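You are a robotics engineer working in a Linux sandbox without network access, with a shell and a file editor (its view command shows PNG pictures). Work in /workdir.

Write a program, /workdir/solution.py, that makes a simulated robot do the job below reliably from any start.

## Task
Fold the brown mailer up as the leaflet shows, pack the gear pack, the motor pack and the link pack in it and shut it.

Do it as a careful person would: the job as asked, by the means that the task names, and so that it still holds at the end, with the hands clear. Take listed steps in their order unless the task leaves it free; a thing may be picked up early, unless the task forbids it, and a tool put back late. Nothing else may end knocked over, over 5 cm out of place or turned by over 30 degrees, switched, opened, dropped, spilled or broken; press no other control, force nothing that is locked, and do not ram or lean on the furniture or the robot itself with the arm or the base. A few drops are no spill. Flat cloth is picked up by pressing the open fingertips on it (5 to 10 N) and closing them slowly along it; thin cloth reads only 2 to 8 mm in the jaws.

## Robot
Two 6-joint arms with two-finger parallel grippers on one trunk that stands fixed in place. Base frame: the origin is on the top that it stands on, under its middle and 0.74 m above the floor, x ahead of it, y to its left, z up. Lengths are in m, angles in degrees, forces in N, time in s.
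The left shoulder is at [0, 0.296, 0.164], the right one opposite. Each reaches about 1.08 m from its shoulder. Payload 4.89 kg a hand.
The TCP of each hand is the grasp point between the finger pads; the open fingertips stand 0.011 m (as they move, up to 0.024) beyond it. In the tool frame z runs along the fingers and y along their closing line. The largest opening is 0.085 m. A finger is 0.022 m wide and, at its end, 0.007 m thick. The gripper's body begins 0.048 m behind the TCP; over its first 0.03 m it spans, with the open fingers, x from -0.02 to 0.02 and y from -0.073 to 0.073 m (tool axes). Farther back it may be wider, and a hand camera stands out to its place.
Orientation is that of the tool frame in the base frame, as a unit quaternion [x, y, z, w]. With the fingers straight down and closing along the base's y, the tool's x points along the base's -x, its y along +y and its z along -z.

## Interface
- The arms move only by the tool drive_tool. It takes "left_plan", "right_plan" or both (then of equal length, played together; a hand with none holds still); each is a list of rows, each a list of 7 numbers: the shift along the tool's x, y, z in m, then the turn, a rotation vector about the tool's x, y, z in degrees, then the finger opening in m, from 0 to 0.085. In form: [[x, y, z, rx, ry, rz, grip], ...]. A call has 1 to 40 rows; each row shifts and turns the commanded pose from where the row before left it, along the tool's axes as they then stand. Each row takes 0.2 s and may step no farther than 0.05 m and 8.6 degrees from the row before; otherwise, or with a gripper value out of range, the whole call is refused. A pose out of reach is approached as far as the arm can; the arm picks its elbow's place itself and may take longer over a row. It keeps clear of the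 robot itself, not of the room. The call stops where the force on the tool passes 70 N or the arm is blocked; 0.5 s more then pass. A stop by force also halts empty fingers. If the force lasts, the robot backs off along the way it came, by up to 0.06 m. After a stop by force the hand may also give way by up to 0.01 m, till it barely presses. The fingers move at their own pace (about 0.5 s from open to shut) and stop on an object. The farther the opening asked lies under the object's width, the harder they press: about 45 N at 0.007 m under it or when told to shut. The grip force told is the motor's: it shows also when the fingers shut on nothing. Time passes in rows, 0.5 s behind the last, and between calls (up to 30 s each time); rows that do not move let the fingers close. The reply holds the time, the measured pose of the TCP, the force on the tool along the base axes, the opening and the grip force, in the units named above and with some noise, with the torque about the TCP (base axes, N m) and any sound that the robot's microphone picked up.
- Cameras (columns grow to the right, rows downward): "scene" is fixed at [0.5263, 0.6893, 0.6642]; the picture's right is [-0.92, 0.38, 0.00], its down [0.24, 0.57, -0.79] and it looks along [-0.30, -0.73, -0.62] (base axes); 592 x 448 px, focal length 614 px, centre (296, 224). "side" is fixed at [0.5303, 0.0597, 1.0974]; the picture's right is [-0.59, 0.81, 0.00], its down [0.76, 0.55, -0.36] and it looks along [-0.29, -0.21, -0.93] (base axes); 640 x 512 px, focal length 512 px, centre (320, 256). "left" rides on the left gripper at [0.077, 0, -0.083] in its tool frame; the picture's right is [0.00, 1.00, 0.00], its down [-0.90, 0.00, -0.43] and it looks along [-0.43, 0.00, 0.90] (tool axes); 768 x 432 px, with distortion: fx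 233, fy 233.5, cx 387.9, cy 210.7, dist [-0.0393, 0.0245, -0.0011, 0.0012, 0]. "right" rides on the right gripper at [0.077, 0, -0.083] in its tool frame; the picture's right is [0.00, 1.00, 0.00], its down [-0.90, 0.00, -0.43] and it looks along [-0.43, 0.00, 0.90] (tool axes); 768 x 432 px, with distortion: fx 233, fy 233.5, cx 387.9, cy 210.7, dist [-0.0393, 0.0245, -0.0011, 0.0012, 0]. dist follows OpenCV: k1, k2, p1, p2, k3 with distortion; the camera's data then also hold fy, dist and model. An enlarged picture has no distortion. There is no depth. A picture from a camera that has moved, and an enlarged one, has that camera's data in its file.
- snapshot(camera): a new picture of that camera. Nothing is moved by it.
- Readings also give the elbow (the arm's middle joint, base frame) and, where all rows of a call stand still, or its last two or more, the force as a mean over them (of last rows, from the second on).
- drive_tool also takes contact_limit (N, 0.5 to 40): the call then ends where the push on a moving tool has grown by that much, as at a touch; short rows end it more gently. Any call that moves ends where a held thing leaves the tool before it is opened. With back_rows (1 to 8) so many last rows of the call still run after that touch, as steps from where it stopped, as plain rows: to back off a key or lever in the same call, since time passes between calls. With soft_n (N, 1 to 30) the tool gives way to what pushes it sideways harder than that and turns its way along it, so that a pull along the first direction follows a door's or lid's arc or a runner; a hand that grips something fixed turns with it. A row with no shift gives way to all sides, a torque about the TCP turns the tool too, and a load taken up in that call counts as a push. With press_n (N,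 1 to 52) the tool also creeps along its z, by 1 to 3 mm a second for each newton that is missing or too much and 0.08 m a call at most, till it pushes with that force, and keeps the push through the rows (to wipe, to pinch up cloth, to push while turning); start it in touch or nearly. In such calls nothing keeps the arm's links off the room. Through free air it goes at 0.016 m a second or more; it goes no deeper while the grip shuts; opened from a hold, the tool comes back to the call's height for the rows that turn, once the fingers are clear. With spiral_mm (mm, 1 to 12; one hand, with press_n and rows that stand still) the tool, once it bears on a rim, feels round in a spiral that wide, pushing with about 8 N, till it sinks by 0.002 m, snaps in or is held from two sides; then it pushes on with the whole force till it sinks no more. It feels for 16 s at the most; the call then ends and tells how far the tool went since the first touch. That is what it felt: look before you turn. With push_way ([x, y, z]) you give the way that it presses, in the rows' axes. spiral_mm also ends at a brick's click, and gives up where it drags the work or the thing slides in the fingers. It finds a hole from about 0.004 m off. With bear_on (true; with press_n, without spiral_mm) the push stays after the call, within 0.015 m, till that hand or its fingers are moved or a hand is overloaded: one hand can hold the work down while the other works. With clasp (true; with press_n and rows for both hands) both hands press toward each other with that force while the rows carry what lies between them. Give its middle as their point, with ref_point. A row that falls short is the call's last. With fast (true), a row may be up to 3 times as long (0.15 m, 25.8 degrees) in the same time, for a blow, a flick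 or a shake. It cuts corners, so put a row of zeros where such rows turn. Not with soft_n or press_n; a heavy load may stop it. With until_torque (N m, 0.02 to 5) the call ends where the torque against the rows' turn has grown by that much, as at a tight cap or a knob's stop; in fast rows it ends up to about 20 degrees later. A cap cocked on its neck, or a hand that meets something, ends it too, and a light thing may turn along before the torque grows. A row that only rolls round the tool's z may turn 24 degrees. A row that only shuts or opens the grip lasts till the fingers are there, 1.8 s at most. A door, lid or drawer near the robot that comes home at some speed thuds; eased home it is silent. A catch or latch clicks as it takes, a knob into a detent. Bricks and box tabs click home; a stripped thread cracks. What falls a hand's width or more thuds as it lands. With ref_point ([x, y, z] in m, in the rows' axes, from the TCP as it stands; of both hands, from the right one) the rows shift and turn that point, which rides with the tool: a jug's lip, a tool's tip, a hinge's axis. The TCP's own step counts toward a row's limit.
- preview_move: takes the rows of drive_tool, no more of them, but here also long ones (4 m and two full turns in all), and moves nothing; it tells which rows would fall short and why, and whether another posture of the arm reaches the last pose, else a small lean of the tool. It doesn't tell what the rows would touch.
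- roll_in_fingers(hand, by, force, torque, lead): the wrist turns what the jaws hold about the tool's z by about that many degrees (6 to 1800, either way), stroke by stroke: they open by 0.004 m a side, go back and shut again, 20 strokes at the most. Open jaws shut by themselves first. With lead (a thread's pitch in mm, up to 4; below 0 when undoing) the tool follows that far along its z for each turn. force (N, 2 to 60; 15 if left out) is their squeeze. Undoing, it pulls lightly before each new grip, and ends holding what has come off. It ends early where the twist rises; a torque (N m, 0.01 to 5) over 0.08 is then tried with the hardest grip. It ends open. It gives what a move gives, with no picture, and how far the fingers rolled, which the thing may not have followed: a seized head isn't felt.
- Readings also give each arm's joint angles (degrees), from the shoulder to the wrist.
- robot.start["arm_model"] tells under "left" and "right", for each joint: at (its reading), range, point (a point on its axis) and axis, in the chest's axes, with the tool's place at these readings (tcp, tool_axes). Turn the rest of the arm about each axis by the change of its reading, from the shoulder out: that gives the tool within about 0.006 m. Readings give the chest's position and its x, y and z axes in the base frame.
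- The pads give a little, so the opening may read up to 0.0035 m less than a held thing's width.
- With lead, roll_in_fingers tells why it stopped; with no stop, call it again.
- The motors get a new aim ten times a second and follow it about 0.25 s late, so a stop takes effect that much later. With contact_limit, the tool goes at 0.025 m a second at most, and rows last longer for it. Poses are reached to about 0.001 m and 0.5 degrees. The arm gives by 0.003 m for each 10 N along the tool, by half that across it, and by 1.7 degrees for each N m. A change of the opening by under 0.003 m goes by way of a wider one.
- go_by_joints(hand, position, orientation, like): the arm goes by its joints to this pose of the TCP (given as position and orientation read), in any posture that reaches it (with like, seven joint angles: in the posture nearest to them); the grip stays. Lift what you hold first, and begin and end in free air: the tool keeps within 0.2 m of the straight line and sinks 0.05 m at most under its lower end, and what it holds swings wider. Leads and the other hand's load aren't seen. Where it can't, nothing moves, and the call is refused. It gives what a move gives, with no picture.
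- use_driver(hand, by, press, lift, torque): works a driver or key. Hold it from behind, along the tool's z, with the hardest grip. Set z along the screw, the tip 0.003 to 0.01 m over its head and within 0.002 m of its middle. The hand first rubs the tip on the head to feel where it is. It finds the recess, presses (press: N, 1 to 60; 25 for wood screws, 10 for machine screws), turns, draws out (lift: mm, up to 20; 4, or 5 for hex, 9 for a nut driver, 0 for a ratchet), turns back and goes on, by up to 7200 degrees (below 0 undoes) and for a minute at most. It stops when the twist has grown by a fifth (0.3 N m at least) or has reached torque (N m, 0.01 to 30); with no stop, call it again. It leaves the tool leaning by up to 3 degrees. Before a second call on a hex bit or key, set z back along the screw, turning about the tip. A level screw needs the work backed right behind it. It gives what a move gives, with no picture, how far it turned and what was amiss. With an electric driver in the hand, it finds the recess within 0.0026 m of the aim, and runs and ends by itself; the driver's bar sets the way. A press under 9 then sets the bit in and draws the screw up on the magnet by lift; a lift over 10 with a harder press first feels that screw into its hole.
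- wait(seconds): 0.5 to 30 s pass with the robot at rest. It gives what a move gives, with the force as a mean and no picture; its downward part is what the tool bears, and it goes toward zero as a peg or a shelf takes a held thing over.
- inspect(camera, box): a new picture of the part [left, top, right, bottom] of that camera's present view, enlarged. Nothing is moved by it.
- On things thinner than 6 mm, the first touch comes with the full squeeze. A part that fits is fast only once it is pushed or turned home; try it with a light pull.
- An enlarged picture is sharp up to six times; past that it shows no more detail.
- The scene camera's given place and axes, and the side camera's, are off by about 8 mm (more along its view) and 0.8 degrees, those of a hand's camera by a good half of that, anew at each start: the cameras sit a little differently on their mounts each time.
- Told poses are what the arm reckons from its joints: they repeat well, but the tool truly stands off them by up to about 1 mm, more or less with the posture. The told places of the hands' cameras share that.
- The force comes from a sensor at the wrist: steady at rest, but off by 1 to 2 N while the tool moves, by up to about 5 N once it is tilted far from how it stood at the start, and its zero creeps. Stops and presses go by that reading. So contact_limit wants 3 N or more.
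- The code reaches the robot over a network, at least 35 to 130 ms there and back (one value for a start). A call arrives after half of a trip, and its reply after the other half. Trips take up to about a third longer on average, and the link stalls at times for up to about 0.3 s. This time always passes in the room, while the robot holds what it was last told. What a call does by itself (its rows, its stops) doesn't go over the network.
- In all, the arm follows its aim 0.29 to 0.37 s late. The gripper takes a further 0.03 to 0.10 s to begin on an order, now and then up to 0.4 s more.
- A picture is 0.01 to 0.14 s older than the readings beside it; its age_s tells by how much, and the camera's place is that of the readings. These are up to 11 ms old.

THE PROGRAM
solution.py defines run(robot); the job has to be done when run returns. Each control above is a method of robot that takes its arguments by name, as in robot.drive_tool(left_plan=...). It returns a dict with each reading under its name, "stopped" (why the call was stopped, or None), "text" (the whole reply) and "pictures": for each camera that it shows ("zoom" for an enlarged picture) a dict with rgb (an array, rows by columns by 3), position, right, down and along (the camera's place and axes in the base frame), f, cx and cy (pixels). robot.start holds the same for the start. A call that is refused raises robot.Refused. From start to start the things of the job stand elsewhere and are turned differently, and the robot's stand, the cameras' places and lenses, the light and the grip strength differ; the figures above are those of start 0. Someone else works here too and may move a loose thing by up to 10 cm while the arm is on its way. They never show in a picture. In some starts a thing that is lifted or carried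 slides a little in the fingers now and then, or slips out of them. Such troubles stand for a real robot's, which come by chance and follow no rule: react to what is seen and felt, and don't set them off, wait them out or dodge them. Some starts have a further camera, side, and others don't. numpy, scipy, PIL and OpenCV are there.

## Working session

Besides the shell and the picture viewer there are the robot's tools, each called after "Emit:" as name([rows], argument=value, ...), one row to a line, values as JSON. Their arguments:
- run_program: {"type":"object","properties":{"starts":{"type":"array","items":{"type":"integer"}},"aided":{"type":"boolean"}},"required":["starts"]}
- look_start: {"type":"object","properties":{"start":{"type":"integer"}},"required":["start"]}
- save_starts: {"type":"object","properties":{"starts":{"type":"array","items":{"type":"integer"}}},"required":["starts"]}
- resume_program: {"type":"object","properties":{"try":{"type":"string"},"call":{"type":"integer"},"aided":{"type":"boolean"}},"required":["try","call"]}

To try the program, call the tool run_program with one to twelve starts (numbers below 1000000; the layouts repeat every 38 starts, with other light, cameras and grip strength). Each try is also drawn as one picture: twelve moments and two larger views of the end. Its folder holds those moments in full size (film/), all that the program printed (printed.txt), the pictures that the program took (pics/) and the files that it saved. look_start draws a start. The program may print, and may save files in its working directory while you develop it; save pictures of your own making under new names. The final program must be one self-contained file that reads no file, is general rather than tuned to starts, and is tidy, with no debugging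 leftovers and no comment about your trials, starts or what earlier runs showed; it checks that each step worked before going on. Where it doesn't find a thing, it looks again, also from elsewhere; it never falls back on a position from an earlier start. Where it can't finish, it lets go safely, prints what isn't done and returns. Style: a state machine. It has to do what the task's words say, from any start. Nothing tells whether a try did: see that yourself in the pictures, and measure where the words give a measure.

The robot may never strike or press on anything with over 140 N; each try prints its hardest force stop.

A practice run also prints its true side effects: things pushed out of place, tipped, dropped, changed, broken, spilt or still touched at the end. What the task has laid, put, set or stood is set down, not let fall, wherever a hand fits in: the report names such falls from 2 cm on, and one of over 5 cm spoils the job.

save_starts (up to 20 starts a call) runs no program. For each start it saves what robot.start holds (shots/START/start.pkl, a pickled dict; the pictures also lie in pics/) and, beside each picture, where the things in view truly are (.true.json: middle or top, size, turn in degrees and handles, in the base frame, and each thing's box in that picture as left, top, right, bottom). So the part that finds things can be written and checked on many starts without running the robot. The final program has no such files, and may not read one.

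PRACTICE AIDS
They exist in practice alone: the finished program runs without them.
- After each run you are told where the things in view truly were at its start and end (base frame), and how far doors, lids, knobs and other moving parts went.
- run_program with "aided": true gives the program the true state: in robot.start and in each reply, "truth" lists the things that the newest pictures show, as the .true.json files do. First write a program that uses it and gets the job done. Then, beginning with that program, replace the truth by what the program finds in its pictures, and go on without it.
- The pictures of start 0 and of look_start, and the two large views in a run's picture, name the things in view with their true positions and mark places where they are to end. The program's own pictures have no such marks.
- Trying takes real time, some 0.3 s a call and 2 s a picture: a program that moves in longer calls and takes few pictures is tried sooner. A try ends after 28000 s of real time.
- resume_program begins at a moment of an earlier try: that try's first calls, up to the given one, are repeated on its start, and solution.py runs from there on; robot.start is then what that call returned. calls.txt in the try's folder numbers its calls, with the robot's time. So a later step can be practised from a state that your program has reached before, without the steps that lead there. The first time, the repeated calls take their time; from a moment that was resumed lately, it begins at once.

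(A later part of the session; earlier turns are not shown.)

Emit:
run_program(starts=[440,451,434,419,448,454,447,446,421,428,429,449])

```text
start 440: the program ran to its end; ended at 635 s after 334 calls; force stops 0; side effects: none; picture: runs/049_start440/film.png
truly, at the start (base frame, m): brown mailer middle [0.266, 0.051, 0.002], turned 103.0 degrees; gear pack middle [0.278, -0.314, 0.008], turned 86.0 degrees; brown mailer inside top [0.262, 0.05, 0.003], turned 103.0 degrees; motor pack middle [0.339, 0.41, 0.009], turned 13.0 degrees; link pack middle [0.19, 0.406, 0.008], turned -94.0 degrees; brown mailer left front ear middle [0.396, -0.057, 0.002], turned to -0.0 degrees (shut 90.0, open 0.0); brown mailer front wall middle [0.366, 0.075, 0.002], turned to 0.0 degrees (shut 90.0, open 0.0); brown mailer left outer wall middle [0.299, -0.09, 0.002], turned to 0.0 degrees (shut 90.0, open 0.0); brown mailer left wall top middle [0.309, -0.129, 0.002], turned to 0.0 degrees (shut 90.0, open 0.0); brown mailer right front ear middle [0.334, 0.206, 0.002], turned to -0.0 degrees (shut 90.0, open 0.0); brown mailer left inner wall middle [0.318, -0.167, 0.002], turned to 0.0 degrees (shut 90.0, open 0.0); brown mailer right outer wall middle [0.232, 0.192, 0.002], turned to -0.0 degrees (shut 90.0, open 0.0); brown mailer left back ear middle [0.198, -0.104, 0.002], turned to 0.0 degrees (shut 90.0, open 0.0); brown mailer back wall middle [0.166, 0.027, 0.002], turned to -0.0 degrees (shut 90.0, open 0.0); brown mailer right wall top middle [0.223, 0.231, 0.002], turned to 0.0 degrees (shut 90.0, open 0.0)
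truly, at the end (base frame, m): brown mailer middle [0.322, -0.004, 0.002], turned -87.0 degrees; gear pack middle [0.328, -0.056, 0.011], turned -177.0 degrees; brown mailer inside top [0.326, -0.004, 0.003], turned -87.0 degrees; motor pack middle [0.323, 0.056, 0.012], turned -176.0 degrees; link pack middle [0.327, -0.001, 0.011], turned -177.0 degrees; brown mailer left wall top middle [0.318, 0.101, 0.074], turned to 92.1 degrees (shut 90.0, open 0.0); brown mailer right wall top middle [0.327, -0.109, 0.075], turned to 88.5 degrees (shut 90.0, open 0.0); brown mailer left lid wing middle [0.32, 0.092, 0.046], turned to 92.7 degrees (shut 90.0, open 0.0); brown mailer right lid wing middle [0.328, -0.1, 0.046], turned to 91.2 degrees (shut 90.0, open 0.0); brown mailer right front ear middle [0.291, -0.11, 0.036], turned to 89.6 degrees (shut 90.0, open 0.0); brown mailer left outer wall middle [0.317, 0.105, 0.038], turned to 89.6 degrees (shut 90.0, open 0.0); brown mailer right outer wall middle [0.327, -0.112, 0.038], turned to 89.6 degrees (shut 90.0, open 0.0); brown mailer left front ear middle [0.282, 0.1, 0.036], turned to 89.6 degrees (shut 90.0, open 0.0); brown mailer right inner wall middle [0.327, -0.105, 0.039], turned to 90.9 degrees (shut 90.0, open 0.0); brown mailer left inner wall middle [0.318, 0.097, 0.038], turned to 87.3 degrees (shut 90.0, open 0.0); brown mailer left back ear middle [0.354, 0.103, 0.037], turned to 89.6 degrees (shut 90.0, open 0.0)
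truly, parts that move: brown mailer left front ear turns from 90 (shut) to 0 (open) degrees: -0 at the start, -76.2 to 149.6 on the way, 89.6 at the end; brown mailer front wall turns from 90 (shut) to 0 (open) degrees: 0 at the start, 0 to 160.8 on the way, 91 at the end; brown mailer left outer wall turns from 90 (shut) to 0 (open) degrees: 0 at the start, -0.1 to 90.3 on the way, 89.6 at the end; brown mailer left wall top turns from 90 (shut) to 0 (open) degrees: 0 at the start, 0 to 92.8 on the way, 92.1 at the end; brown mailer right front ear turns from 90 (shut) to 0 (open) degrees: -0 at the start, -76.2 to 149.9 on the way, 89.6 at the end; brown mailer left inner wall turns from 90 (shut) to 0 (open) degrees: 0 at the start, -0.6 to 109.5 on the way, 87.3 at the end; brown mailer right outer wall turns from 90 (shut) to 0 (open) degrees: -0 at the start, -0.1 to 90.4 on the way, 89.6 at the end; brown mailer left back ear turns from 90 (shut) to 0 (open) degrees: 0 at the start, -78.1 to 148.5 on the way, 89.6 at the end
Trouble with packing the gear pack: the fingers did not close on the gear pack
The mailer is folded, packed and shut.

start 451: the program ran to its end; ended at 562 s after 310 calls; force stops 0; side effects: none; picture: runs/049_start451/film.png
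truly, at the start (base frame, m): brown mailer middle [0.188, -0.002, 0.002], turned 123.0 degrees; gear pack middle [0.217, -0.434, 0.008], turned 168.0 degrees; brown mailer inside top [0.185, -0.004, 0.003], turned 123.0 degrees; motor pack middle [0.252, 0.32, 0.009], turned -167.0 degrees; brown mailer left front ear middle [0.347, -0.061, 0.002], turned to -0.0 degrees (shut 90.0, open 0.0); brown mailer left inner wall middle [0.31, -0.191, 0.002], turned to 0.0 degrees (shut 90.0, open 0.0); brown mailer left wall top middle [0.288, -0.158, 0.002], turned to 0.0 degrees (shut 90.0, open 0.0); brown mailer left outer wall middle [0.267, -0.124, 0.002], turned to 0.0 degrees (shut 90.0, open 0.0); brown mailer front wall middle [0.275, 0.053, 0.002], turned to 0.0 degrees (shut 90.0, open 0.0); brown mailer right front ear middle [0.201, 0.166, 0.002], turned to -0.0 degrees (shut 90.0, open 0.0)
truly, at the end (base frame, m): brown mailer middle [0.313, 0.011, 0.002], turned -90.0 degrees; gear pack middle [0.318, -0.04, 0.011], turned -180.0 degrees; brown mailer inside top [0.317, 0.011, 0.003], turned -90.0 degrees; motor pack middle [0.317, 0.068, 0.012], turned 180.0 degrees; link pack middle [0.065, 0.361, 0.008], turned 160.0 degrees; brown mailer lid middle [0.433, 0.011, 0.117], turned to -45.1 degrees (shut 90.0, open 0.0); brown mailer tuck flap middle [0.507, 0.011, 0.181], turned to -1.0 degrees (shut 90.0, open 0.0); brown mailer right lid wing middle [0.434, -0.113, 0.118], turned to 0.5 degrees (shut 90.0, open 0.0); brown mailer left lid wing middle [0.433, 0.136, 0.118], turned to 0.1 degrees (shut 90.0, open 0.0); brown mailer back wall middle [0.382, 0.011, 0.038], turned to 86.4 degrees (shut 90.0, open 0.0); brown mailer right wall top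 middle [0.314, -0.094, 0.074], turned to 92.2 degrees (shut 90.0, open 0.0); brown mailer left wall top middle [0.313, 0.116, 0.074], turned to 94.3 degrees (shut 90.0, open 0.0); brown mailer right back ear middle [0.352, -0.094, 0.039], turned to 89.6 degrees (shut 90.0, open 0.0); brown mailer left back ear middle [0.352, 0.116, 0.039], turned to 89.6 degrees (shut 90.0, open 0.0); brown mailer right inner wall middle [0.314, -0.091, 0.038], turned to 87.3 degrees (shut 90.0, open 0.0); brown mailer left inner wall middle [0.313, 0.112, 0.038], turned to 85.1 degrees (shut 90.0, open 0.0)
truly, parts that move: brown mailer left front ear turns from 90 (shut) to 0 (open) degrees: -0 at the start, -77.4 to 149.3 on the way, 89.6 at the end; brown mailer left inner wall turns from 90 (shut) to 0 (open) degrees: 0 at the start, -0.4 to 109.1 on the way, 85.1 at the end; brown mailer left wall top turns from 90 (shut) to 0 (open) degrees: 0 at the start, 0 to 98 on the way, 94.3 at the end; brown mailer left outer wall turns from 90 (shut) to 0 (open) degrees: 0 at the start, -0.1 to 90.4 on the way, 89.7 at the end; brown mailer front wall turns from 90 (shut) to 0 (open) degrees: 0 at the start, 0 to 161.2 on the way, 91 at the end; brown mailer right front ear turns from 90 (shut) to 0 (open) degrees: -0 at the start, -77.4 to 150.4 on the way, 89.6 at the end; brown mailer left back ear turns from 90 (shut) to 0 (open) degrees: 0 at the start, -77.9 to 147.8 on the way, 89.6 at the end; brown mailer right outer wall turns from 90 (shut) to 0 (open) degrees: -0 at the start, -0.1 to 90.4 on the way, 89.6 at the end
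Trouble with packing the link pack: the fingers did not close on the link pack
Trouble with packing the link pack: there is no way to move the link pack
Trouble with packing the link pack: there is no way to move the link pack
Trouble with packing the link pack: there is no way to move the link pack
Trouble with packing the link pack: there is no way to move the link pack
Trouble with packing the link pack: there is no way to move the link pack
Not done: packing the link pack, raising the lid, folding the right wing in, folding the left wing in, tucking the lid in

start 434: the program ran to its end; ended at 809 s after 425 calls; force stops 0; side effects: none; picture: runs/049_start434/film.png
truly, at the start (base frame, m): brown mailer middle [0.14, 0.007, 0.002], turned -86.0 degrees; gear pack middle [0.207, 0.366, 0.008], turned -22.0 degrees; brown mailer inside top [0.144, 0.007, 0.003], turned -86.0 degrees; motor pack middle [0.241, -0.38, 0.009], turned 120.0 degrees; link pack middle [0.309, -0.278, 0.008], turned 72.0 degrees; leaflet middle [0.573, -0.04, 0.133], turned -88.0 degrees; brown mailer tuck flap middle [0.441, 0.026, 0.002], turned to -0.0 degrees (shut 90.0, open 0.0); brown mailer left lid wing middle [0.336, 0.144, 0.002], turned to 0.0 degrees (shut 90.0, open 0.0); brown mailer lid middle [0.344, 0.02, 0.002], turned to 0.0 degrees (shut 90.0, open 0.0); brown mailer right lid wing middle [0.352, -0.104, 0.002], turned to 0.0 degrees (shut 90.0, open 0.0); brown mailer left back ear middle [0.233, 0.148, 0.002], turned to 0.0 degrees (shut 90.0, open 0.0); brown mailer back wall middle [0.243, 0.014, 0.002], turned to 0.0 degrees (shut 90.0, open 0.0)
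truly, at the end (base frame, m): brown mailer middle [0.333, 0.005, 0.002], turned -85.0 degrees; gear pack middle [0.339, -0.048, 0.011], turned -175.0 degrees; brown mailer inside top [0.337, 0.006, 0.003], turned -85.0 degrees; motor pack middle [0.328, 0.063, 0.012], turned -175.0 degrees; link pack middle [0.334, 0.008, 0.011], turned -175.0 degrees; brown mailer left wall top middle [0.325, 0.11, 0.074], turned to 94.2 degrees (shut 90.0, open 0.0); brown mailer right wall top middle [0.342, -0.1, 0.074], turned to 93.0 degrees (shut 90.0, open 0.0); brown mailer left lid wing middle [0.326, 0.101, 0.046], turned to 92.5 degrees (shut 90.0, open 0.0); brown mailer left outer wall middle [0.325, 0.113, 0.038], turned to 89.7 degrees (shut 90.0, open 0.0); brown mailer left inner wall middle [0.325, 0.106, 0.038], turned to 85.2 degrees (shut 90.0, open 0.0); brown mailer left front ear middle [0.288, 0.107, 0.037], turned to 89.6 degrees (shut 90.0, open 0.0); brown mailer right front ear middle [0.306, -0.102, 0.037], turned to 89.6 degrees (shut 90.0, open 0.0); brown mailer right lid wing middle [0.342, -0.091, 0.046], turned to 90.5 degrees (shut 90.0, open 0.0); brown mailer right outer wall middle [0.342, -0.103, 0.038], turned to 89.6 degrees (shut 90.0, open 0.0); brown mailer left back ear middle [0.361, 0.113, 0.036], turned to 89.6 degrees (shut 90.0, open 0.0); brown mailer right inner wall middle [0.342, -0.096, 0.038], turned to 86.4 degrees (shut 90.0, open 0.0)
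truly, parts that move: brown mailer tuck flap turns from 90 (shut) to 0 (open) degrees: -0 at the start, -0 to 115.6 on the way, 89.7 at the end; brown mailer left lid wing turns from 90 (shut) to 0 (open) degrees: 0 at the start, 0 to 160.2 on the way, 92.5 at the end; brown mailer lid turns from 90 (shut) to 0 (open) degrees: 0 at the start, -83.3 to 90 on the way, 90 at the end; brown mailer right lid wing turns from 90 (shut) to 0 (open) degrees: 0 at the start, -0.6 to 156.9 on the way, 90.5 at the end; brown mailer left back ear turns from 90 (shut) to 0 (open) degrees: 0 at the start, -78.8 to 148.4 on the way, 89.6 at the end; brown mailer back wall turns from 90 (shut) to 0 (open) degrees: 0 at the start, -0.1 to 161.7 on the way, 85.3 at the end; brown mailer right back ear turns from 90 (shut) to 0 (open) degrees: 0 at the start, -78.8 to 147.9 on the way, 89.6 at the end; brown mailer right inner wall turns from 90 (shut) to 0 (open) degrees: 0 at the start, -1 to 120.2 on the way, 86.4 at the end
The mailer is folded, packed and shut.

start 419: the program ran to its end; ended at 634 s after 341 calls; force stops 0; side effects: none; picture: runs/049_start419/film.png
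truly, at the start (base frame, m): brown mailer middle [0.306, -0.048, 0.002], turned 79.0 degrees; gear pack middle [0.344, -0.431, 0.008], turned -16.0 degrees; brown mailer inside top [0.302, -0.047, 0.003], turned 79.0 degrees; motor pack middle [0.181, 0.238, 0.009], turned 149.0 degrees; link pack middle [0.2, 0.352, 0.008], turned 171.0 degrees; brown mailer left front ear middle [0.379, -0.2, 0.002], turned to -0.0 degrees (shut 90.0, open 0.0); brown mailer front wall middle [0.406, -0.068, 0.002], turned to 0.0 degrees (shut 90.0, open 0.0); brown mailer right front ear middle [0.432, 0.065, 0.002], turned to -0.0 degrees (shut 90.0, open 0.0); brown mailer left outer wall middle [0.277, -0.19, 0.002], turned to 0.0 degrees (shut 90.0, open 0.0); brown mailer left wall top middle [0.269, -0.229, 0.002], turned to 0.0 degrees (shut 90.0, open 0.0); brown mailer left inner wall middle [0.262, -0.267, 0.002], turned to 0.0 degrees (shut 90.0, open 0.0); brown mailer right inner wall middle [0.35, 0.172, 0.002], turned to 0.0 degrees (shut 90.0, open 0.0); brown mailer right wall top middle [0.342, 0.134, 0.002], turned to 0.0 degrees (shut 90.0, open 0.0)
truly, at the end (base frame, m): brown mailer middle [0.324, -0.002, 0.002], turned -87.0 degrees; gear pack middle [0.33, -0.054, 0.011], turned 2.0 degrees; brown mailer inside top [0.328, -0.002, 0.003], turned -87.0 degrees; motor pack middle [0.324, 0.055, 0.012], turned -178.0 degrees; link pack middle [0.33, -0.001, 0.011], turned -177.0 degrees; brown mailer left wall top middle [0.319, 0.103, 0.074], turned to 91.0 degrees (shut 90.0, open 0.0); brown mailer right wall top middle [0.33, -0.107, 0.075], turned to 84.0 degrees (shut 90.0, open 0.0); brown mailer right lid wing middle [0.331, -0.099, 0.047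], turned to 90.0 degrees (shut 90.0, open 0.0); brown mailer left lid wing middle [0.321, 0.093, 0.047], turned to 94.4 degrees (shut 90.0, open 0.0); brown mailer right front ear middle [0.294, -0.109, 0.036], turned to 89.6 degrees (shut 90.0, open 0.0); brown mailer left outer wall middle [0.319, 0.106, 0.038], turned to 89.6 degrees (shut 90.0, open 0.0); brown mailer right outer wall middle [0.33, -0.11, 0.038], turned to 89.7 degrees (shut 90.0, open 0.0); brown mailer left front ear middle [0.283, 0.101, 0.036], turned to 89.6 degrees (shut 90.0, open 0.0); brown mailer right inner wall middle [0.33, -0.103, 0.039], turned to 95.4 degrees (shut 90.0, open 0.0); brown mailer left inner wall middle [0.319, 0.099, 0.038], turned to 88.4 degrees (shut 90.0, open 0.0); brown mailer left back ear middle [0.356, 0.105, 0.037], turned to 89.6 degrees (shut 90.0, open 0.0)
truly, parts that move: brown mailer left front ear turns from 90 (shut) to 0 (open) degrees: -0 at the start, -76.1 to 150.5 on the way, 89.6 at the end; brown mailer front wall turns from 90 (shut) to 0 (open) degrees: 0 at the start, 0 to 160.8 on the way, 90.9 at the end; brown mailer right front ear turns from 90 (shut) to 0 (open) degrees: -0 at the start, -76.1 to 148.6 on the way, 89.6 at the end; brown mailer left outer wall turns from 90 (shut) to 0 (open) degrees: 0 at the start, -0.1 to 90.4 on the way, 89.6 at the end; brown mailer left wall top turns from 90 (shut) to 0 (open) degrees: 0 at the start, 0 to 92 on the way, 91 at the end; brown mailer left inner wall turns from 90 (shut) to 0 (open) degrees: 0 at the start, -0.7 to 110.6 on the way, 88.4 at the end; brown mailer right inner wall turns from 90 (shut) to 0 (open) degrees: 0 at the start, -0.4 to 120.4 on the way, 95.4 at the end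; brown mailer right wall top turns from 90 (shut) to 0 (open) degrees: 0 at the start, 0 to 85.1 on the way, 84 at the end
Trouble with raising the front wall: the fingers did not close on the motor pack
The mailer is folded, packed and shut.

start 448: the program ran to its end; ended at 611 s after 314 calls; force stops 0; side effects: none; picture: runs/049_start448/film.png
truly, at the start (base frame, m): brown mailer middle [0.266, -0.066, 0.002], turned 121.0 degrees; gear pack middle [0.263, -0.538, 0.008], turned -10.0 degrees; brown mailer inside top [0.263, -0.068, 0.003], turned 121.0 degrees; motor pack middle [0.35, 0.184, 0.009], turned -96.0 degrees; link pack middle [0.318, 0.287, 0.008], turned -90.0 degrees; brown mailer left inner wall middle [0.38, -0.259, 0.002], turned to 0.0 degrees (shut 90.0, open 0.0); brown mailer left wall top middle [0.36, -0.225, 0.002], turned to 0.0 degrees (shut 90.0, open 0.0); brown mailer left outer wall middle [0.34, -0.191, 0.002], turned to 0.0 degrees (shut 90.0, open 0.0); brown mailer left front ear middle [0.423, -0.131, 0.002], turned to -0.0 degrees (shut 90.0, open 0.0); brown mailer front wall middle [0.355, -0.014, 0.002], turned to 0.0 degrees (shut 90.0, open 0.0); brown mailer right front ear middle [0.285, 0.102, 0.002], turned to -0.0 degrees (shut 90.0, open 0.0); brown mailer left back ear middle [0.248, -0.234, 0.002], turned to 0.0 degrees (shut 90.0, open 0.0)
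truly, at the end (base frame, m): brown mailer middle [0.321, 0.0, 0.002], turned -89.0 degrees; gear pack middle [0.326, -0.053, 0.011], turned 1.0 degrees; brown mailer inside top [0.325, 0.0, 0.003], turned -89.0 degrees; motor pack middle [0.326, 0.058, 0.012], turned 1.0 degrees; link pack middle [0.325, 0.004, 0.011], turned 1.0 degrees; brown mailer left wall top middle [0.32, 0.105, 0.074], turned to 91.9 degrees (shut 90.0, open 0.0); brown mailer right wall top middle [0.322, -0.105, 0.075], turned to 88.7 degrees (shut 90.0, open 0.0); brown mailer left lid wing middle [0.32, 0.096, 0.046], turned to 92.6 degrees (shut 90.0, open 0.0); brown mailer right lid wing middle [0.323, -0.096, 0.046], turned to 91.6 degrees (shut 90.0, open 0.0); brown mailer right front ear middle [0.286, -0.106, 0.037], turned to 89.6 degrees (shut 90.0, open 0.0); brown mailer left outer wall middle [0.32, 0.108, 0.038], turned to 89.6 degrees (shut 90.0, open 0.0); brown mailer left front ear middle [0.283, 0.105, 0.037], turned to 89.6 degrees (shut 90.0, open 0.0); brown mailer right outer wall middle [0.322, -0.109, 0.038], turned to 89.6 degrees (shut 90.0, open 0.0); brown mailer left inner wall middle [0.32, 0.101, 0.038], turned to 87.6 degrees (shut 90.0, open 0.0); brown mailer right inner wall middle [0.322, -0.102, 0.039], turned to 90.8 degrees (shut 90.0, open 0.0); brown mailer left back ear middle [0.356, 0.105, 0.036], turned to 89.6 degrees (shut 90.0, open 0.0)
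truly, parts that move: brown mailer left inner wall turns from 90 (shut) to 0 (open) degrees: 0 at the start, -0.1 to 109.3 on the way, 87.6 at the end; brown mailer left wall top turns from 90 (shut) to 0 (open) degrees: 0 at the start, 0 to 92.3 on the way, 91.9 at the end; brown mailer left outer wall turns from 90 (shut) to 0 (open) degrees: 0 at the start, -0.1 to 90.4 on the way, 89.6 at the end; brown mailer left front ear turns from 90 (shut) to 0 (open) degrees: -0 at the start, -75.8 to 149.7 on the way, 89.6 at the end; brown mailer front wall turns from 90 (shut) to 0 (open) degrees: 0 at the start, 0 to 160.7 on the way, 89.6 at the end; brown mailer right front ear turns from 90 (shut) to 0 (open) degrees: -0 at the start, -75.8 to 148.9 on the way, 89.6 at the end; brown mailer left back ear turns from 90 (shut) to 0 (open) degrees: 0 at the start, -78.5 to 147.2 on the way, 89.6 at the end; brown mailer back wall turns from 90 (shut) to 0 (open) degrees: -0 at the start, -0 to 161.5 on the way, 90.7 at the end
The mailer is folded, packed and shut.

start 454: the program ran to its end; ended at 609 s after 314 calls; force stops 0; side effects: none; picture: runs/049_start454/film.png
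truly, at the start (base frame, m): brown mailer middle [0.246, -0.018, 0.002], turned 71.0 degrees; gear pack middle [0.31, -0.463, 0.008], turned -106.0 degrees; brown mailer inside top [0.242, -0.017, 0.003], turned 71.0 degrees; motor pack middle [0.27, 0.331, 0.009], turned 170.0 degrees; link pack middle [0.16, 0.327, 0.008], turned 170.0 degrees; brown mailer front wall middle [0.343, -0.053, 0.002], turned to 0.0 degrees (shut 90.0, open 0.0); brown mailer left front ear middle [0.297, -0.18, 0.002], turned to -0.0 degrees (shut 90.0, open 0.0); brown mailer right inner wall middle [0.32, 0.193, 0.002], turned to 0.0 degrees (shut 90.0, open 0.0); brown mailer right front ear middle [0.387, 0.075, 0.002], turned to -0.0 degrees (shut 90.0, open 0.0)
truly, at the end (base frame, m): brown mailer middle [0.328, 0.0, 0.002], turned -87.0 degrees; gear pack middle [0.335, -0.052, 0.011], turned 3.0 degrees; brown mailer inside top [0.332, 0.001, 0.003], turned -87.0 degrees; motor pack middle [0.327, 0.059, 0.012], turned -177.0 degrees; link pack middle [0.331, 0.002, 0.011], turned -176.0 degrees; brown mailer left wall top middle [0.323, 0.105, 0.074], turned to 91.6 degrees (shut 90.0, open 0.0); brown mailer right wall top middle [0.334, -0.105, 0.075], turned to 88.5 degrees (shut 90.0, open 0.0); brown mailer left lid wing middle [0.325, 0.096, 0.046], turned to 92.7 degrees (shut 90.0, open 0.0); brown mailer right lid wing middle [0.336, -0.095, 0.046], turned to 92.0 degrees (shut 90.0, open 0.0); brown mailer right front ear middle [0.298, -0.106, 0.036], turned to 89.6 degrees (shut 90.0, open 0.0); brown mailer left outer wall middle [0.322, 0.109, 0.038], turned to 89.6 degrees (shut 90.0, open 0.0); brown mailer right outer wall middle [0.334, -0.108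, 0.038], turned to 89.6 degrees (shut 90.0, open 0.0); brown mailer left front ear middle [0.287, 0.103, 0.036], turned to 89.6 degrees (shut 90.0, open 0.0); brown mailer left inner wall middle [0.323, 0.102, 0.038], turned to 87.8 degrees (shut 90.0, open 0.0); brown mailer right inner wall middle [0.334, -0.101, 0.039], turned to 90.9 degrees (shut 90.0, open 0.0); brown mailer left back ear middle [0.359, 0.107, 0.037], turned to 89.6 degrees (shut 90.0, open 0.0)
truly, parts that move: brown mailer front wall turns from 90 (shut) to 0 (open) degrees: 0 at the start, 0 to 161 on the way, 91 at the end; brown mailer left front ear turns from 90 (shut) to 0 (open) degrees: -0 at the start, -76.9 to 150 on the way, 89.6 at the end; brown mailer right inner wall turns from 90 (shut) to 0 (open) degrees: 0 at the start, -0.4 to 120.4 on the way, 90.9 at the end; brown mailer right front ear turns from 90 (shut) to 0 (open) degrees: -0 at the start, -76.9 to 150.4 on the way, 89.6 at the end; brown mailer right wall top turns from 90 (shut) to 0 (open) degrees: 0 at the start, 0 to 89.7 on the way, 88.5 at the end; brown mailer right outer wall turns from 90 (shut) to 0 (open) degrees: -0 at the start, -0.2 to 90.4 on the way, 89.6 at the end; brown mailer left outer wall turns from 90 (shut) to 0 (open) degrees: 0 at the start, -0.1 to 90.4 on the way, 89.6 at the end; brown mailer left wall top turns from 90 (shut) to 0 (open) degrees: 0 at the start, 0 to 92.4 on the way, 91.6 at the end
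The mailer is folded, packed and shut.

start 447: the program ran to its end; ended at 664 s after 346 calls; force stops 0; side effects: none; picture: runs/049_start447/film.png
truly, at the start (base frame, m): brown mailer middle [0.262, 0.0, 0.002], turned 113.0 degrees; gear pack middle [0.088, -0.297, 0.008], turned 78.0 degrees; brown mailer inside top [0.258, -0.002, 0.003], turned 113.0 degrees; motor pack middle [0.314, 0.307, 0.009], turned 9.0 degrees; link pack middle [0.215, 0.377, 0.008], turned 108.0 degrees; brown mailer left front ear middle [0.409, -0.084, 0.002], turned to -0.0 degrees (shut 90.0, open 0.0); brown mailer left inner wall middle [0.351, -0.206, 0.002], turned to 0.0 degrees (shut 90.0, open 0.0); brown mailer left wall top middle [0.335, -0.17, 0.002], turned to 0.0 degrees (shut 90.0, open 0.0); brown mailer left outer wall middle [0.319, -0.133, 0.002], turned to 0.0 degrees (shut 90.0, open 0.0); brown mailer front wall middle [0.356, 0.041, 0.002], turned to 0.0 degrees (shut 90.0, open 0.0); brown mailer left back ear middle [0.222, -0.165, 0.002], turned to 0.0 degrees (shut 90.0, open 0.0)
truly, at the end (base frame, m): brown mailer middle [0.327, -0.002, 0.002], turned -88.0 degrees; gear pack middle [0.331, -0.057, 0.011], turned -178.0 degrees; brown mailer inside top [0.331, -0.002, 0.003], turned -88.0 degrees; motor pack middle [0.33, 0.054, 0.012], turned 1.0 degrees; link pack middle [0.329, 0.0, 0.011], turned -179.0 degrees; brown mailer right wall top middle [0.33, -0.107, 0.074], turned to 92.8 degrees (shut 90.0, open 0.0); brown mailer left wall top middle [0.324, 0.103, 0.074], turned to 94.0 degrees (shut 90.0, open 0.0); brown mailer right lid wing middle [0.331, -0.097, 0.046], turned to 93.2 degrees (shut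 90.0, open 0.0); brown mailer left lid wing middle [0.326, 0.095, 0.046], turned to 91.0 degrees (shut 90.0, open 0.0); brown mailer right front ear middle [0.294, -0.108, 0.036], turned to 89.6 degrees (shut 90.0, open 0.0); brown mailer right outer wall middle [0.33, -0.11, 0.038], turned to 89.6 degrees (shut 90.0, open 0.0); brown mailer left outer wall middle [0.324, 0.107, 0.038], turned to 89.7 degrees (shut 90.0, open 0.0); brown mailer right inner wall middle [0.33, -0.103, 0.038], turned to 86.6 degrees (shut 90.0, open 0.0); brown mailer left front ear middle [0.288, 0.102, 0.036], turned to 89.6 degrees (shut 90.0, open 0.0); brown mailer left inner wall middle [0.324, 0.099, 0.038], turned to 85.4 degrees (shut 90.0, open 0.0); brown mailer left back ear middle [0.361, 0.104, 0.037], turned to 89.6 degrees (shut 90.0, open 0.0)
truly, parts that move: brown mailer left front ear turns from 90 (shut) to 0 (open) degrees: -0 at the start, -76.8 to 151 on the way, 89.6 at the end; brown mailer left inner wall turns from 90 (shut) to 0 (open) degrees: 0 at the start, -0.9 to 109.1 on the way, 85.4 at the end; brown mailer left wall top turns from 90 (shut) to 0 (open) degrees: 0 at the start, 0 to 98.3 on the way, 94 at the end; brown mailer left outer wall turns from 90 (shut) to 0 (open) degrees: 0 at the start, -0.1 to 90.4 on the way, 89.7 at the end; brown mailer front wall turns from 90 (shut) to 0 (open) degrees: 0 at the start, 0 to 161 on the way, 90.8 at the end; brown mailer left back ear turns from 90 (shut) to 0 (open) degrees: 0 at the start, -78 to 148.3 on the way, 89.6 at the end; brown mailer right front ear turns from 90 (shut) to 0 (open) degrees: -0 at the start, -76.8 to 149.8 on the way, 89.6 at the end; brown mailer right outer wall turns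 from 90 (shut) to 0 (open) degrees: -0 at the start, -0.1 to 90.4 on the way, 89.6 at the end
Trouble with packing the motor pack: the fingers did not close on the motor pack
The mailer is folded, packed and shut.

start 446: the program ran to its end; ended at 624 s after 314 calls; force stops 0; side effects: none; picture: runs/049_start446/film.png
truly, at the start (base frame, m): brown mailer middle [0.317, -0.053, 0.002], turned 95.0 degrees; gear pack middle [0.238, -0.429, 0.008], turned 64.0 degrees; brown mailer inside top [0.313, -0.053, 0.003], turned 95.0 degrees; motor pack middle [0.075, 0.229, 0.009], turned -67.0 degrees; link pack middle [0.277, 0.267, 0.008], turned 107.0 degrees; brown mailer right front ear middle [0.407, 0.091, 0.002], turned to -0.0 degrees (shut 90.0, open 0.0); brown mailer right inner wall middle [0.298, 0.171, 0.002], turned to 0.0 degrees (shut 90.0, open 0.0); brown mailer right wall top middle [0.301, 0.132, 0.002], turned to 0.0 degrees (shut 90.0, open 0.0); brown mailer right outer wall middle [0.305, 0.092, 0.002], turned to -0.0 degrees (shut 90.0, open 0.0); brown mailer left front ear middle [0.43, -0.178, 0.002], turned to -0.0 degrees (shut 90.0, open 0.0); brown mailer front wall middle [0.42, -0.044, 0.002], turned to 0.0 degrees (shut 90.0, open 0.0); brown mailer left inner wall middle [0.337, -0.276, 0.002], turned to 0.0 degrees (shut 90.0, open 0.0); brown mailer right back ear middle [0.204, 0.073, 0.002], turned to 0.0 degrees (shut 90.0, open 0.0); brown mailer left wall top middle [0.333, -0.237, 0.002], turned to 0.0 degrees (shut 90.0, open 0.0); brown mailer left outer wall middle [0.33, -0.197, 0.002], turned to 0.0 degrees (shut 90.0, open 0.0)
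truly, at the end (base frame, m): brown mailer middle [0.326, 0.003, 0.002], turned -88.0 degrees; gear pack middle [0.331, -0.05, 0.011], turned -178.0 degrees; brown mailer inside top [0.33, 0.003, 0.003], turned -88.0 degrees; motor pack middle [0.329, 0.059, 0.012], turned 1.0 degrees; link pack middle [0.327, 0.005, 0.011], turned -177.0 degrees; brown mailer left wall top middle [0.322, 0.108, 0.074], turned to 94.0 degrees (shut 90.0, open 0.0); brown mailer right wall top middle [0.33, -0.102, 0.074], turned to 92.2 degrees (shut 90.0, open 0.0); brown mailer left lid wing middle [0.324, 0.099, 0.045], turned to 92.4 degrees (shut 90.0, open 0.0); brown mailer right lid wing middle [0.331, -0.094, 0.045], turned to 90.9 degrees (shut 90.0, open 0.0); brown mailer right front ear middle [0.294, -0.104, 0.036], turned to 89.6 degrees (shut 90.0, open 0.0); brown mailer left outer wall middle [0.322, 0.111, 0.038], turned to 89.7 degrees (shut 90.0, open 0.0); brown mailer right outer wall middle [0.33, -0.106, 0.038], turned to 89.6 degrees (shut 90.0, open 0.0); brown mailer left front ear middle [0.286, 0.106, 0.036], turned to 89.6 degrees (shut 90.0, open 0.0); brown mailer right inner wall middle [0.33, -0.099, 0.038], turned to 87.3 degrees (shut 90.0, open 0.0); brown mailer left inner wall middle [0.322, 0.104, 0.038], turned to 85.4 degrees (shut 90.0, open 0.0); brown mailer left back ear middle [0.358, 0.109, 0.037], turned to 89.6 degrees (shut 90.0, open 0.0)
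truly, parts that move: brown mailer right front ear turns from 90 (shut) to 0 (open) degrees: -0 at the start, -75.6 to 149.2 on the way, 89.6 at the end; brown mailer right inner wall turns from 90 (shut) to 0 (open) degrees: 0 at the start, -0.2 to 120.4 on the way, 87.3 at the end; brown mailer right wall top turns from 90 (shut) to 0 (open) degrees: 0 at the start, 0 to 93.7 on the way, 92.2 at the end; brown mailer right outer wall turns from 90 (shut) to 0 (open) degrees: -0 at the start, -0.1 to 90.4 on the way, 89.6 at the end; brown mailer left front ear turns from 90 (shut) to 0 (open) degrees: -0 at the start, -75.6 to 150.5 on the way, 89.6 at the end; brown mailer front wall turns from 90 (shut) to 0 (open) degrees: 0 at the start, 0 to 160.6 on the way, 90.5 at the end; brown mailer left inner wall turns from 90 (shut) to 0 (open) degrees: 0 at the start, -0.9 to 109 on the way, 85.4 at the end; brown mailer right back ear turns from 90 (shut) to 0 (open) degrees: 0 at the start, -78 to 148.9 on the way, 89.6 at the end
The mailer is folded, packed and shut.

start 421: the program ran to its end; ended at 631 s after 315 calls; force stops 0; side effects: none; picture: runs/049_start421/film.png
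truly, at the start (base frame, m): brown mailer middle [0.23, -0.068, 0.002], turned 83.0 degrees; gear pack middle [0.27, -0.52, 0.008], turned 146.0 degrees; brown mailer inside top [0.226, -0.067, 0.003], turned 83.0 degrees; motor pack middle [0.301, 0.298, 0.009], turned 148.0 degrees; link pack middle [0.035, 0.201, 0.008], turned -28.0 degrees; brown mailer right front ear middle [0.348, 0.054, 0.002], turned to -0.0 degrees (shut 90.0, open 0.0); brown mailer right inner wall middle [0.257, 0.155, 0.002], turned to 0.0 degrees (shut 90.0, open 0.0); brown mailer right wall top middle [0.253, 0.116, 0.002], turned to 0.0 degrees (shut 90.0, open 0.0); brown mailer front wall middle [0.332, -0.08, 0.002], turned to 0.0 degrees (shut 90.0, open 0.0); brown mailer right outer wall middle [0.248, 0.076, 0.002], turned to -0.0 degrees (shut 90.0, open 0.0)
truly, at the end (base frame, m): brown mailer middle [0.323, 0.0, 0.002], turned -89.0 degrees; gear pack middle [0.327, -0.053, 0.011], turned -179.0 degrees; brown mailer inside top [0.327, 0.0, 0.003], turned -89.0 degrees; motor pack middle [0.322, 0.057, 0.012], turned -179.0 degrees; link pack middle [0.327, 0.002, 0.011], turned 2.0 degrees; brown mailer left wall top middle [0.321, 0.105, 0.074], turned to 91.8 degrees (shut 90.0, open 0.0); brown mailer right wall top middle [0.324, -0.105, 0.075], turned to 87.7 degrees (shut 90.0, open 0.0); brown mailer left lid wing middle [0.323, 0.095, 0.046], turned to 93.3 degrees (shut 90.0, open 0.0); brown mailer right lid wing middle [0.327, -0.097, 0.046], turned to 90.9 degrees (shut 90.0, open 0.0); brown mailer left outer wall middle [0.32, 0.108, 0.038], turned to 89.6 degrees (shut 90.0, open 0.0); brown mailer right front ear middle [0.289, -0.106, 0.036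], turned to 89.6 degrees (shut 90.0, open 0.0); brown mailer right outer wall middle [0.325, -0.109, 0.038], turned to 89.6 degrees (shut 90.0, open 0.0); brown mailer left front ear middle [0.285, 0.104, 0.036], turned to 89.6 degrees (shut 90.0, open 0.0); brown mailer left inner wall middle [0.321, 0.101, 0.038], turned to 87.6 degrees (shut 90.0, open 0.0); brown mailer right inner wall middle [0.324, -0.102, 0.039], turned to 91.7 degrees (shut 90.0, open 0.0); brown mailer left back ear middle [0.357, 0.106, 0.037], turned to 89.6 degrees (shut 90.0, open 0.0)
truly, parts that move: brown mailer right front ear turns from 90 (shut) to 0 (open) degrees: -0 at the start, -76.5 to 150.1 on the way, 89.6 at the end; brown mailer right inner wall turns from 90 (shut) to 0 (open) degrees: 0 at the start, -0.1 to 120.2 on the way, 91.7 at the end; brown mailer right wall top turns from 90 (shut) to 0 (open) degrees: 0 at the start, 0 to 88.3 on the way, 87.7 at the end; brown mailer front wall turns from 90 (shut) to 0 (open) degrees: 0 at the start, 0 to 160.9 on the way, 90.9 at the end; brown mailer right outer wall turns from 90 (shut) to 0 (open) degrees: -0 at the start, -0.1 to 90.4 on the way, 89.6 at the end; brown mailer left front ear turns from 90 (shut) to 0 (open) degrees: -0 at the start, -76.5 to 150.5 on the way, 89.6 at the end; brown mailer left outer wall turns from 90 (shut) to 0 (open) degrees: 0 at the start, -0.1 to 90.4 on the way, 89.6 at the end; brown mailer left wall top turns from 90 (shut) to 0 (open) degrees: 0 at the start, 0 to 92.6 on the way, 91.8 at the end
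The mailer is folded, packed and shut.

start 428: the program ran to its end; ended at 623 s after 317 calls; force stops 0; side effects: none; picture: runs/049_start428/film.png
truly, at the start (base frame, m): brown mailer middle [0.306, -0.012, 0.002], turned 106.0 degrees; gear pack middle [0.273, -0.391, 0.008], turned 79.0 degrees; brown mailer inside top [0.303, -0.013, 0.003], turned 106.0 degrees; motor pack middle [0.407, 0.303, 0.009], turned -172.0 degrees; link pack middle [0.095, 0.156, 0.008], turned -160.0 degrees; brown mailer left front ear middle [0.441, -0.114, 0.002], turned to -0.0 degrees (shut 90.0, open 0.0); brown mailer right front ear middle [0.368, 0.146, 0.002], turned to -0.0 degrees (shut 90.0, open 0.0); brown mailer left inner wall middle [0.368, -0.227, 0.002], turned to 0.0 degrees (shut 90.0, open 0.0); brown mailer left wall top middle [0.357, -0.19, 0.002], turned to 0.0 degrees (shut 90.0, open 0.0); brown mailer left outer wall middle [0.346, -0.151, 0.002], turned to 0.0 degrees (shut 90.0, open 0.0); brown mailer front wall middle [0.405, 0.016, 0.002], turned to 0.0 degrees (shut 90.0, open 0.0); brown mailer right inner wall middle [0.245, 0.204, 0.002], turned to 0.0 degrees (shut 90.0, open 0.0); brown mailer right wall top middle [0.256, 0.166, 0.002], turned to 0.0 degrees (shut 90.0, open 0.0); brown mailer right outer wall middle [0.267, 0.128, 0.002], turned to -0.0 degrees (shut 90.0, open 0.0)
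truly, at the end (base frame, m): brown mailer middle [0.332, 0.0, 0.002], turned -86.0 degrees; gear pack middle [0.341, -0.052, 0.011], turned 3.0 degrees; brown mailer inside top [0.336, 0.0, 0.003], turned -86.0 degrees; motor pack middle [0.332, 0.058, 0.012], turned -176.0 degrees; link pack middle [0.334, 0.003, 0.011], turned 4.0 degrees; brown mailer left wall top middle [0.325, 0.105, 0.074], turned to 91.9 degrees (shut 90.0, open 0.0); brown mailer right wall top middle [0.339, -0.105, 0.075], turned to 87.5 degrees (shut 90.0, open 0.0); brown mailer left lid wing middle [0.327, 0.095, 0.046], turned to 93.2 degrees (shut 90.0, open 0.0); brown mailer right lid wing middle [0.34, -0.096, 0.046], turned to 91.6 degrees (shut 90.0, open 0.0); brown mailer left outer wall middle [0.324, 0.108, 0.038], turned to 89.6 degrees (shut 90.0, open 0.0); brown mailer right front ear middle [0.303, -0.107, 0.036], turned to 89.6 degrees (shut 90.0, open 0.0); brown mailer right outer wall middle [0.339, -0.108, 0.038], turned to 89.6 degrees (shut 90.0, open 0.0); brown mailer left inner wall middle [0.325, 0.101, 0.038], turned to 87.5 degrees (shut 90.0, open 0.0); brown mailer left front ear middle [0.289, 0.102, 0.036], turned to 89.6 degrees (shut 90.0, open 0.0); brown mailer right inner wall middle [0.339, -0.101, 0.039], turned to 91.9 degrees (shut 90.0, open 0.0); brown mailer left back ear middle [0.361, 0.107, 0.037], turned to 89.6 degrees (shut 90.0, open 0.0)
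truly, parts that move: brown mailer left front ear turns from 90 (shut) to 0 (open) degrees: -0 at the start, -75.6 to 149.9 on the way, 89.6 at the end; brown mailer right front ear turns from 90 (shut) to 0 (open) degrees: -0 at the start, -75.6 to 149.2 on the way, 89.6 at the end; brown mailer left inner wall turns from 90 (shut) to 0 (open) degrees: 0 at the start, -0.3 to 109.1 on the way, 87.5 at the end; brown mailer left wall top turns from 90 (shut) to 0 (open) degrees: 0 at the start, 0 to 92.5 on the way, 91.9 at the end; brown mailer left outer wall turns from 90 (shut) to 0 (open) degrees: 0 at the start, -0.1 to 90.4 on the way, 89.6 at the end; brown mailer front wall turns from 90 (shut) to 0 (open) degrees: 0 at the start, 0 to 160.6 on the way, 90.9 at the end; brown mailer right inner wall turns from 90 (shut) to 0 (open) degrees: 0 at the start, -0.6 to 115.6 on the way, 91.9 at the end; brown mailer right wall top turns from 90 (shut) to 0 (open) degrees: 0 at the start, 0 to 88.2 on the way, 87.5 at the end
The mailer is folded, packed and shut.

start 429: the program ran to its end; ended at 678 s after 362 calls; force stops 0; side effects: none; picture: runs/049_start429/film.png
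truly, at the start (base frame, m): brown mailer middle [0.274, -0.119, 0.002], turned 101.0 degrees; gear pack middle [0.326, -0.445, 0.008], turned -100.0 degrees; brown mailer inside top [0.27, -0.12, 0.003], turned 101.0 degrees; motor pack middle [0.366, 0.257, 0.009], turned 160.0 degrees; link pack middle [0.164, 0.245, 0.008], turned -108.0 degrees; brown mailer right front ear middle [0.347, 0.034, 0.002], turned to -0.0 degrees (shut 90.0, open 0.0); brown mailer left front ear middle [0.401, -0.231, 0.002], turned to -0.0 degrees (shut 90.0, open 0.0); brown mailer front wall middle [0.375, -0.098, 0.002], turned to 0.0 degrees (shut 90.0, open 0.0); brown mailer left inner wall middle [0.319, -0.338, 0.002], turned to 0.0 degrees (shut 90.0, open 0.0); brown mailer left wall top middle [0.311, -0.3, 0.002], turned to 0.0 degrees (shut 90.0, open 0.0); brown mailer left outer wall middle [0.303, -0.261, 0.002], turned to 0.0 degrees (shut 90.0, open 0.0); brown mailer right outer wall middle [0.245, 0.023, 0.002], turned to -0.0 degrees (shut 90.0, open 0.0); brown mailer right wall top middle [0.237, 0.062, 0.002], turned to 0.0 degrees (shut 90.0, open 0.0); brown mailer right inner wall middle [0.229, 0.101, 0.002], turned to 0.0 degrees (shut 90.0, open 0.0)
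truly, at the end (base frame, m): brown mailer middle [0.327, -0.001, 0.002], turned -89.0 degrees; gear pack middle [0.331, -0.062, 0.011], turned 1.0 degrees; brown mailer inside top [0.331, -0.001, 0.003], turned -89.0 degrees; motor pack middle [0.33, 0.058, 0.012], turned -180.0 degrees; link pack middle [0.33, 0.002, 0.011], turned 0.0 degrees; brown mailer right wall top middle [0.328, -0.107, 0.075], turned to 89.4 degrees (shut 90.0, open 0.0); brown mailer left wall top middle [0.326, 0.104, 0.074], turned to 92.6 degrees (shut 90.0, open 0.0); brown mailer right lid wing middle [0.33, -0.097, 0.046], turned to 92.8 degrees (shut 90.0, open 0.0); brown mailer left lid wing middle [0.328, 0.095, 0.046], turned to 91.8 degrees (shut 90.0, open 0.0); brown mailer right outer wall middle [0.328, -0.11, 0.038], turned to 89.6 degrees (shut 90.0, open 0.0); brown mailer left outer wall middle [0.325, 0.107, 0.038], turned to 89.6 degrees (shut 90.0, open 0.0); brown mailer right front ear middle [0.292, -0.107, 0.036], turned to 89.6 degrees (shut 90.0, open 0.0); brown mailer left front ear middle [0.29, 0.103, 0.036], turned to 89.6 degrees (shut 90.0, open 0.0); brown mailer right inner wall middle [0.328, -0.103, 0.039], turned to 90.0 degrees (shut 90.0, open 0.0); brown mailer left inner wall middle [0.326, 0.1, 0.038], turned to 86.8 degrees (shut 90.0, open 0.0); brown mailer left back ear middle [0.362, 0.104, 0.037], turned to 89.6 degrees (shut 90.0, open 0.0)
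truly, parts that move: brown mailer right front ear turns from 90 (shut) to 0 (open) degrees: -0 at the start, -76.3 to 150.6 on the way, 89.6 at the end; brown mailer left front ear turns from 90 (shut) to 0 (open) degrees: -0 at the start, -76.3 to 150.5 on the way, 89.6 at the end; brown mailer front wall turns from 90 (shut) to 0 (open) degrees: 0 at the start, 0 to 160.8 on the way, 90.7 at the end; brown mailer left inner wall turns from 90 (shut) to 0 (open) degrees: 0 at the start, -0.1 to 110.6 on the way, 86.8 at the end; brown mailer left wall top turns from 90 (shut) to 0 (open) degrees: 0 at the start, 0 to 92.7 on the way, 92.6 at the end; brown mailer left outer wall turns from 90 (shut) to 0 (open) degrees: 0 at the start, -0.1 to 90.3 on the way, 89.6 at the end; brown mailer right outer wall turns from 90 (shut) to 0 (open) degrees: -0 at the start, -0.1 to 90.4 on the way, 89.6 at the end; brown mailer right wall top turns from 90 (shut) to 0 (open) degrees: 0 at the start, 0 to 90.2 on the way, 89.4 at the end
Trouble with packing the gear pack: stopped in row 5 (right hand): the held thing left the tool; the commanded pose is now the measured one
Trouble with packing the motor pack: the fingers did not close on the motor pack
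The mailer is folded, packed and shut.

start 449: the program ran to its end; ended at 630 s after 332 calls; force stops 1, the hardest at 70 N; side effects: none; picture: runs/049_start449/film.png
truly, at the start (base frame, m): brown mailer middle [0.282, -0.094, 0.002], turned 74.0 degrees; gear pack middle [0.3, -0.537, 0.008], turned 131.0 degrees; brown mailer inside top [0.278, -0.093, 0.003], turned 74.0 degrees; motor pack middle [0.202, 0.169, 0.009], turned 170.0 degrees; link pack middle [0.187, 0.315, 0.008], turned 67.0 degrees; brown mailer right front ear middle [0.417, 0.008, 0.002], turned to -0.0 degrees (shut 90.0, open 0.0); brown mailer right inner wall middle [0.344, 0.122, 0.002], turned to 0.0 degrees (shut 90.0, open 0.0); brown mailer right wall top middle [0.333, 0.084, 0.002], turned to 0.0 degrees (shut 90.0, open 0.0); brown mailer right outer wall middle [0.322, 0.046, 0.002], turned to -0.0 degrees (shut 90.0, open 0.0); brown mailer left front ear middle [0.342, -0.252, 0.002], turned to -0.0 degrees (shut 90.0, open 0.0)
truly, at the end (base frame, m): brown mailer middle [0.327, 0.001, 0.002], turned -90.0 degrees; gear pack middle [0.331, -0.054, 0.011], turned -180.0 degrees; brown mailer inside top [0.331, 0.001, 0.003], turned -90.0 degrees; motor pack middle [0.334, 0.058, 0.012], turned -180.0 degrees; link pack middle [0.33, 0.003, 0.011], turned 1.0 degrees; brown mailer right wall top middle [0.328, -0.104, 0.075], turned to 90.0 degrees (shut 90.0, open 0.0); brown mailer left wall top middle [0.327, 0.106, 0.074], turned to 92.9 degrees (shut 90.0, open 0.0); brown mailer right lid wing middle [0.329, -0.095, 0.046], turned to 92.7 degrees (shut 90.0, open 0.0); brown mailer left lid wing middle [0.328, 0.097, 0.046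], turned to 91.4 degrees (shut 90.0, open 0.0); brown mailer right outer wall middle [0.328, -0.108, 0.038], turned to 89.6 degrees (shut 90.0, open 0.0); brown mailer right front ear middle [0.292, -0.104, 0.036], turned to 89.6 degrees (shut 90.0, open 0.0); brown mailer left outer wall middle [0.327, 0.109, 0.038], turned to 89.6 degrees (shut 90.0, open 0.0); brown mailer left front ear middle [0.291, 0.106, 0.036], turned to 89.6 degrees (shut 90.0, open 0.0); brown mailer right inner wall middle [0.328, -0.1, 0.039], turned to 89.4 degrees (shut 90.0, open 0.0); brown mailer left inner wall middle [0.327, 0.102, 0.038], turned to 86.5 degrees (shut 90.0, open 0.0); brown mailer right back ear middle [0.364, -0.104, 0.037], turned to 89.6 degrees (shut 90.0, open 0.0)
truly, parts that move: brown mailer right front ear turns from 90 (shut) to 0 (open) degrees: -0 at the start, -76.7 to 149.2 on the way, 89.6 at the end; brown mailer right inner wall turns from 90 (shut) to 0 (open) degrees: 0 at the start, -0.9 to 120.4 on the way, 89.4 at the end; brown mailer right wall top turns from 90 (shut) to 0 (open) degrees: 0 at the start, 0 to 91.3 on the way, 90 at the end; brown mailer right outer wall turns from 90 (shut) to 0 (open) degrees: -0 at the start, -0.1 to 90.4 on the way, 89.6 at the end; brown mailer left front ear turns from 90 (shut) to 0 (open) degrees: -0 at the start, -76.7 to 150.2 on the way, 89.6 at the end; brown mailer front wall turns from 90 (shut) to 0 (open) degrees: 0 at the start, 0 to 160.9 on the way, 90.5 at the end; brown mailer left outer wall turns from 90 (shut) to 0 (open) degrees: 0 at the start, -0.1 to 90.4 on the way, 89.6 at the end; brown mailer left wall top turns from 90 (shut) to 0 (open) degrees: 0 at the start, 0 to 93.8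 on the way, 92.9 at the end
Trouble with raising the front wall: the fingers did not close on the motor pack
The mailer is folded, packed and shut.
```

```bash
cd /workdir && cp solution.py dev/final_049.py && cp -r dev/parts dev/parts_049; tail -32 runs/049_start451/calls.txt; ls runs/049_start451/pics | tail -24 | grep png; ls shots | tr '\n' ' '; cat dev/loc.py | head -40
```

```text
279 518.2 s drive_tool
280 519.4 s drive_tool
281 523.1 s drive_tool
282 523.2 s snapshot
283 523.4 s snapshot
284 525.6 s drive_tool
285 527.8 s drive_tool
286 527.9 s snapshot
287 530.1 s drive_tool
288 531.0 s drive_tool
289 531.9 s drive_tool
290 533.1 s drive_tool
291 537.0 s drive_tool
292 537.1 s snapshot
293 537.3 s snapshot
294 539.5 s drive_tool
295 541.8 s drive_tool
296 541.9 s snapshot
297 544.2 s drive_tool
298 545.2 s drive_tool
299 546.1 s drive_tool
300 547.2 s drive_tool
301 551.0 s drive_tool
302 551.1 s snapshot
303 551.2 s snapshot
304 553.7 s drive_tool
305 555.9 s drive_tool
306 556.0 s snapshot
307 558.4 s drive_tool
308 559.3 s drive_tool
309 560.2 s drive_tool
310 561.4 s drive_tool
315_left.png
316_right.png
319_right.png
325_left.png
326_right.png
329_right.png
336_left.png
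337_right.png
340_right.png
346_left.png
347_right.png
350_right.png
0 1 10 11 12 13 130 14 15 16 17 18 19 2 20 21 22 23 24 25 26 27 28 29 3 30 31 32 33 34 35 36 37 4 5 54 6 7 8 9 92 """local harness"""
import sys,glob; sys.path.insert(0,'/workdir/dev')
import sim as S
from sim import Sim,things
for _f in sorted(glob.glob('/workdir/dev/parts/[a-h]_*.py')): exec(compile(open(_f).read(),_f,'exec'),globals())
exec(open('/workdir/dev/aid.py').read(),globals())
def resume(f,log=True,start=6,edge=.43,**k):
    s=Sim(start,edge=edge,**k); s.load(f); spy=Spy(s,log); rig=Rig(spy); F=Closer(rig); F.box=spy.frame()
    for h in HANDS: rig.aim[h]=rig.aim[h]._replace(grip=s.g[h]*1000)
    if log: spy.after=s.report
    return s,spy,rig,F
import mujoco
class Geo:
    """static clearance queries in the planning model"""
    def __init__(g,box):
        g.s=s=Sim(6,place=(box.origin[0]/1000,box.origin[1]/1000,box.yaw),edge=.49); s.nopacks(); g.rig=Rig(s); g.box=box
        g.hg={h:[i for i in range(s.m.ngeom) if s.m.geom(i).name.split()[0]==h and s.m.geom_contype[i]>1] for h in HANDS}
    def card(g,**A):
        for n,a in A.items():
            for k,m in enumerate(g.s.names):
                if m.replace(' ','_').endswith(n): g.s.d.qpos[g.s.qa[k]]=np.radians(a)
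    def hand(g,h,P):
        d=g.s.d; d.joint(h).qpos[:3]=P.p/1000; d.joint(h).qpos[3:]=Rotation.from_matrix(P.R).as_quat(scalar_first=True); q=S.g2q(P.grip/1000)
        for k in 'ab': d.joint(h+k+'1').qpos[0]=q; d.joint(h+k+'2').qpos[0]=-q
    def cloud(g,i):
        if not hasattr(g,'cl'): list(g.s.faces()); g.cl={}
        if i not in g.cl:
            v,f,_=g.s.hull[i]; P=[]
            for t in f:
                n=int(max(np.linalg.norm(v[t]-v[np.roll(t,1)],axis=1))/.006)+1
                P+=[(a*v[t[0]]+b*v[t[1]]+(n-a-b)*v[t[2]])/n for a in range(n+1) for b in range(n+1-a)]
            P=np.array(P); _,k=np.unique(np.round(P/.004),axis=0,return_index=True); g.cl[i]=np.vstack([v,P[k]])
        return g.cl[i]
    def gap(g,h,names,skip=()):
        s=g.s; mujoco.mj_kinematics(s.m,s.d); best=(60,'')
        ids=[i for i in g.hg[h] if s.m.geom(i).name.split()[1][:3] not in skip]
        P=np.vstack([g.cloud(i)@s.d.geom_xmat[i].reshape(3,3).T+s.d.geom_xpos[i] for i in ids])*1000; who=np.concatenate([[i]*len(g.cloud(i)) for i in ids])
        for n in names:
            if n=='table': d=P[:,2]; w=who
            else:
```

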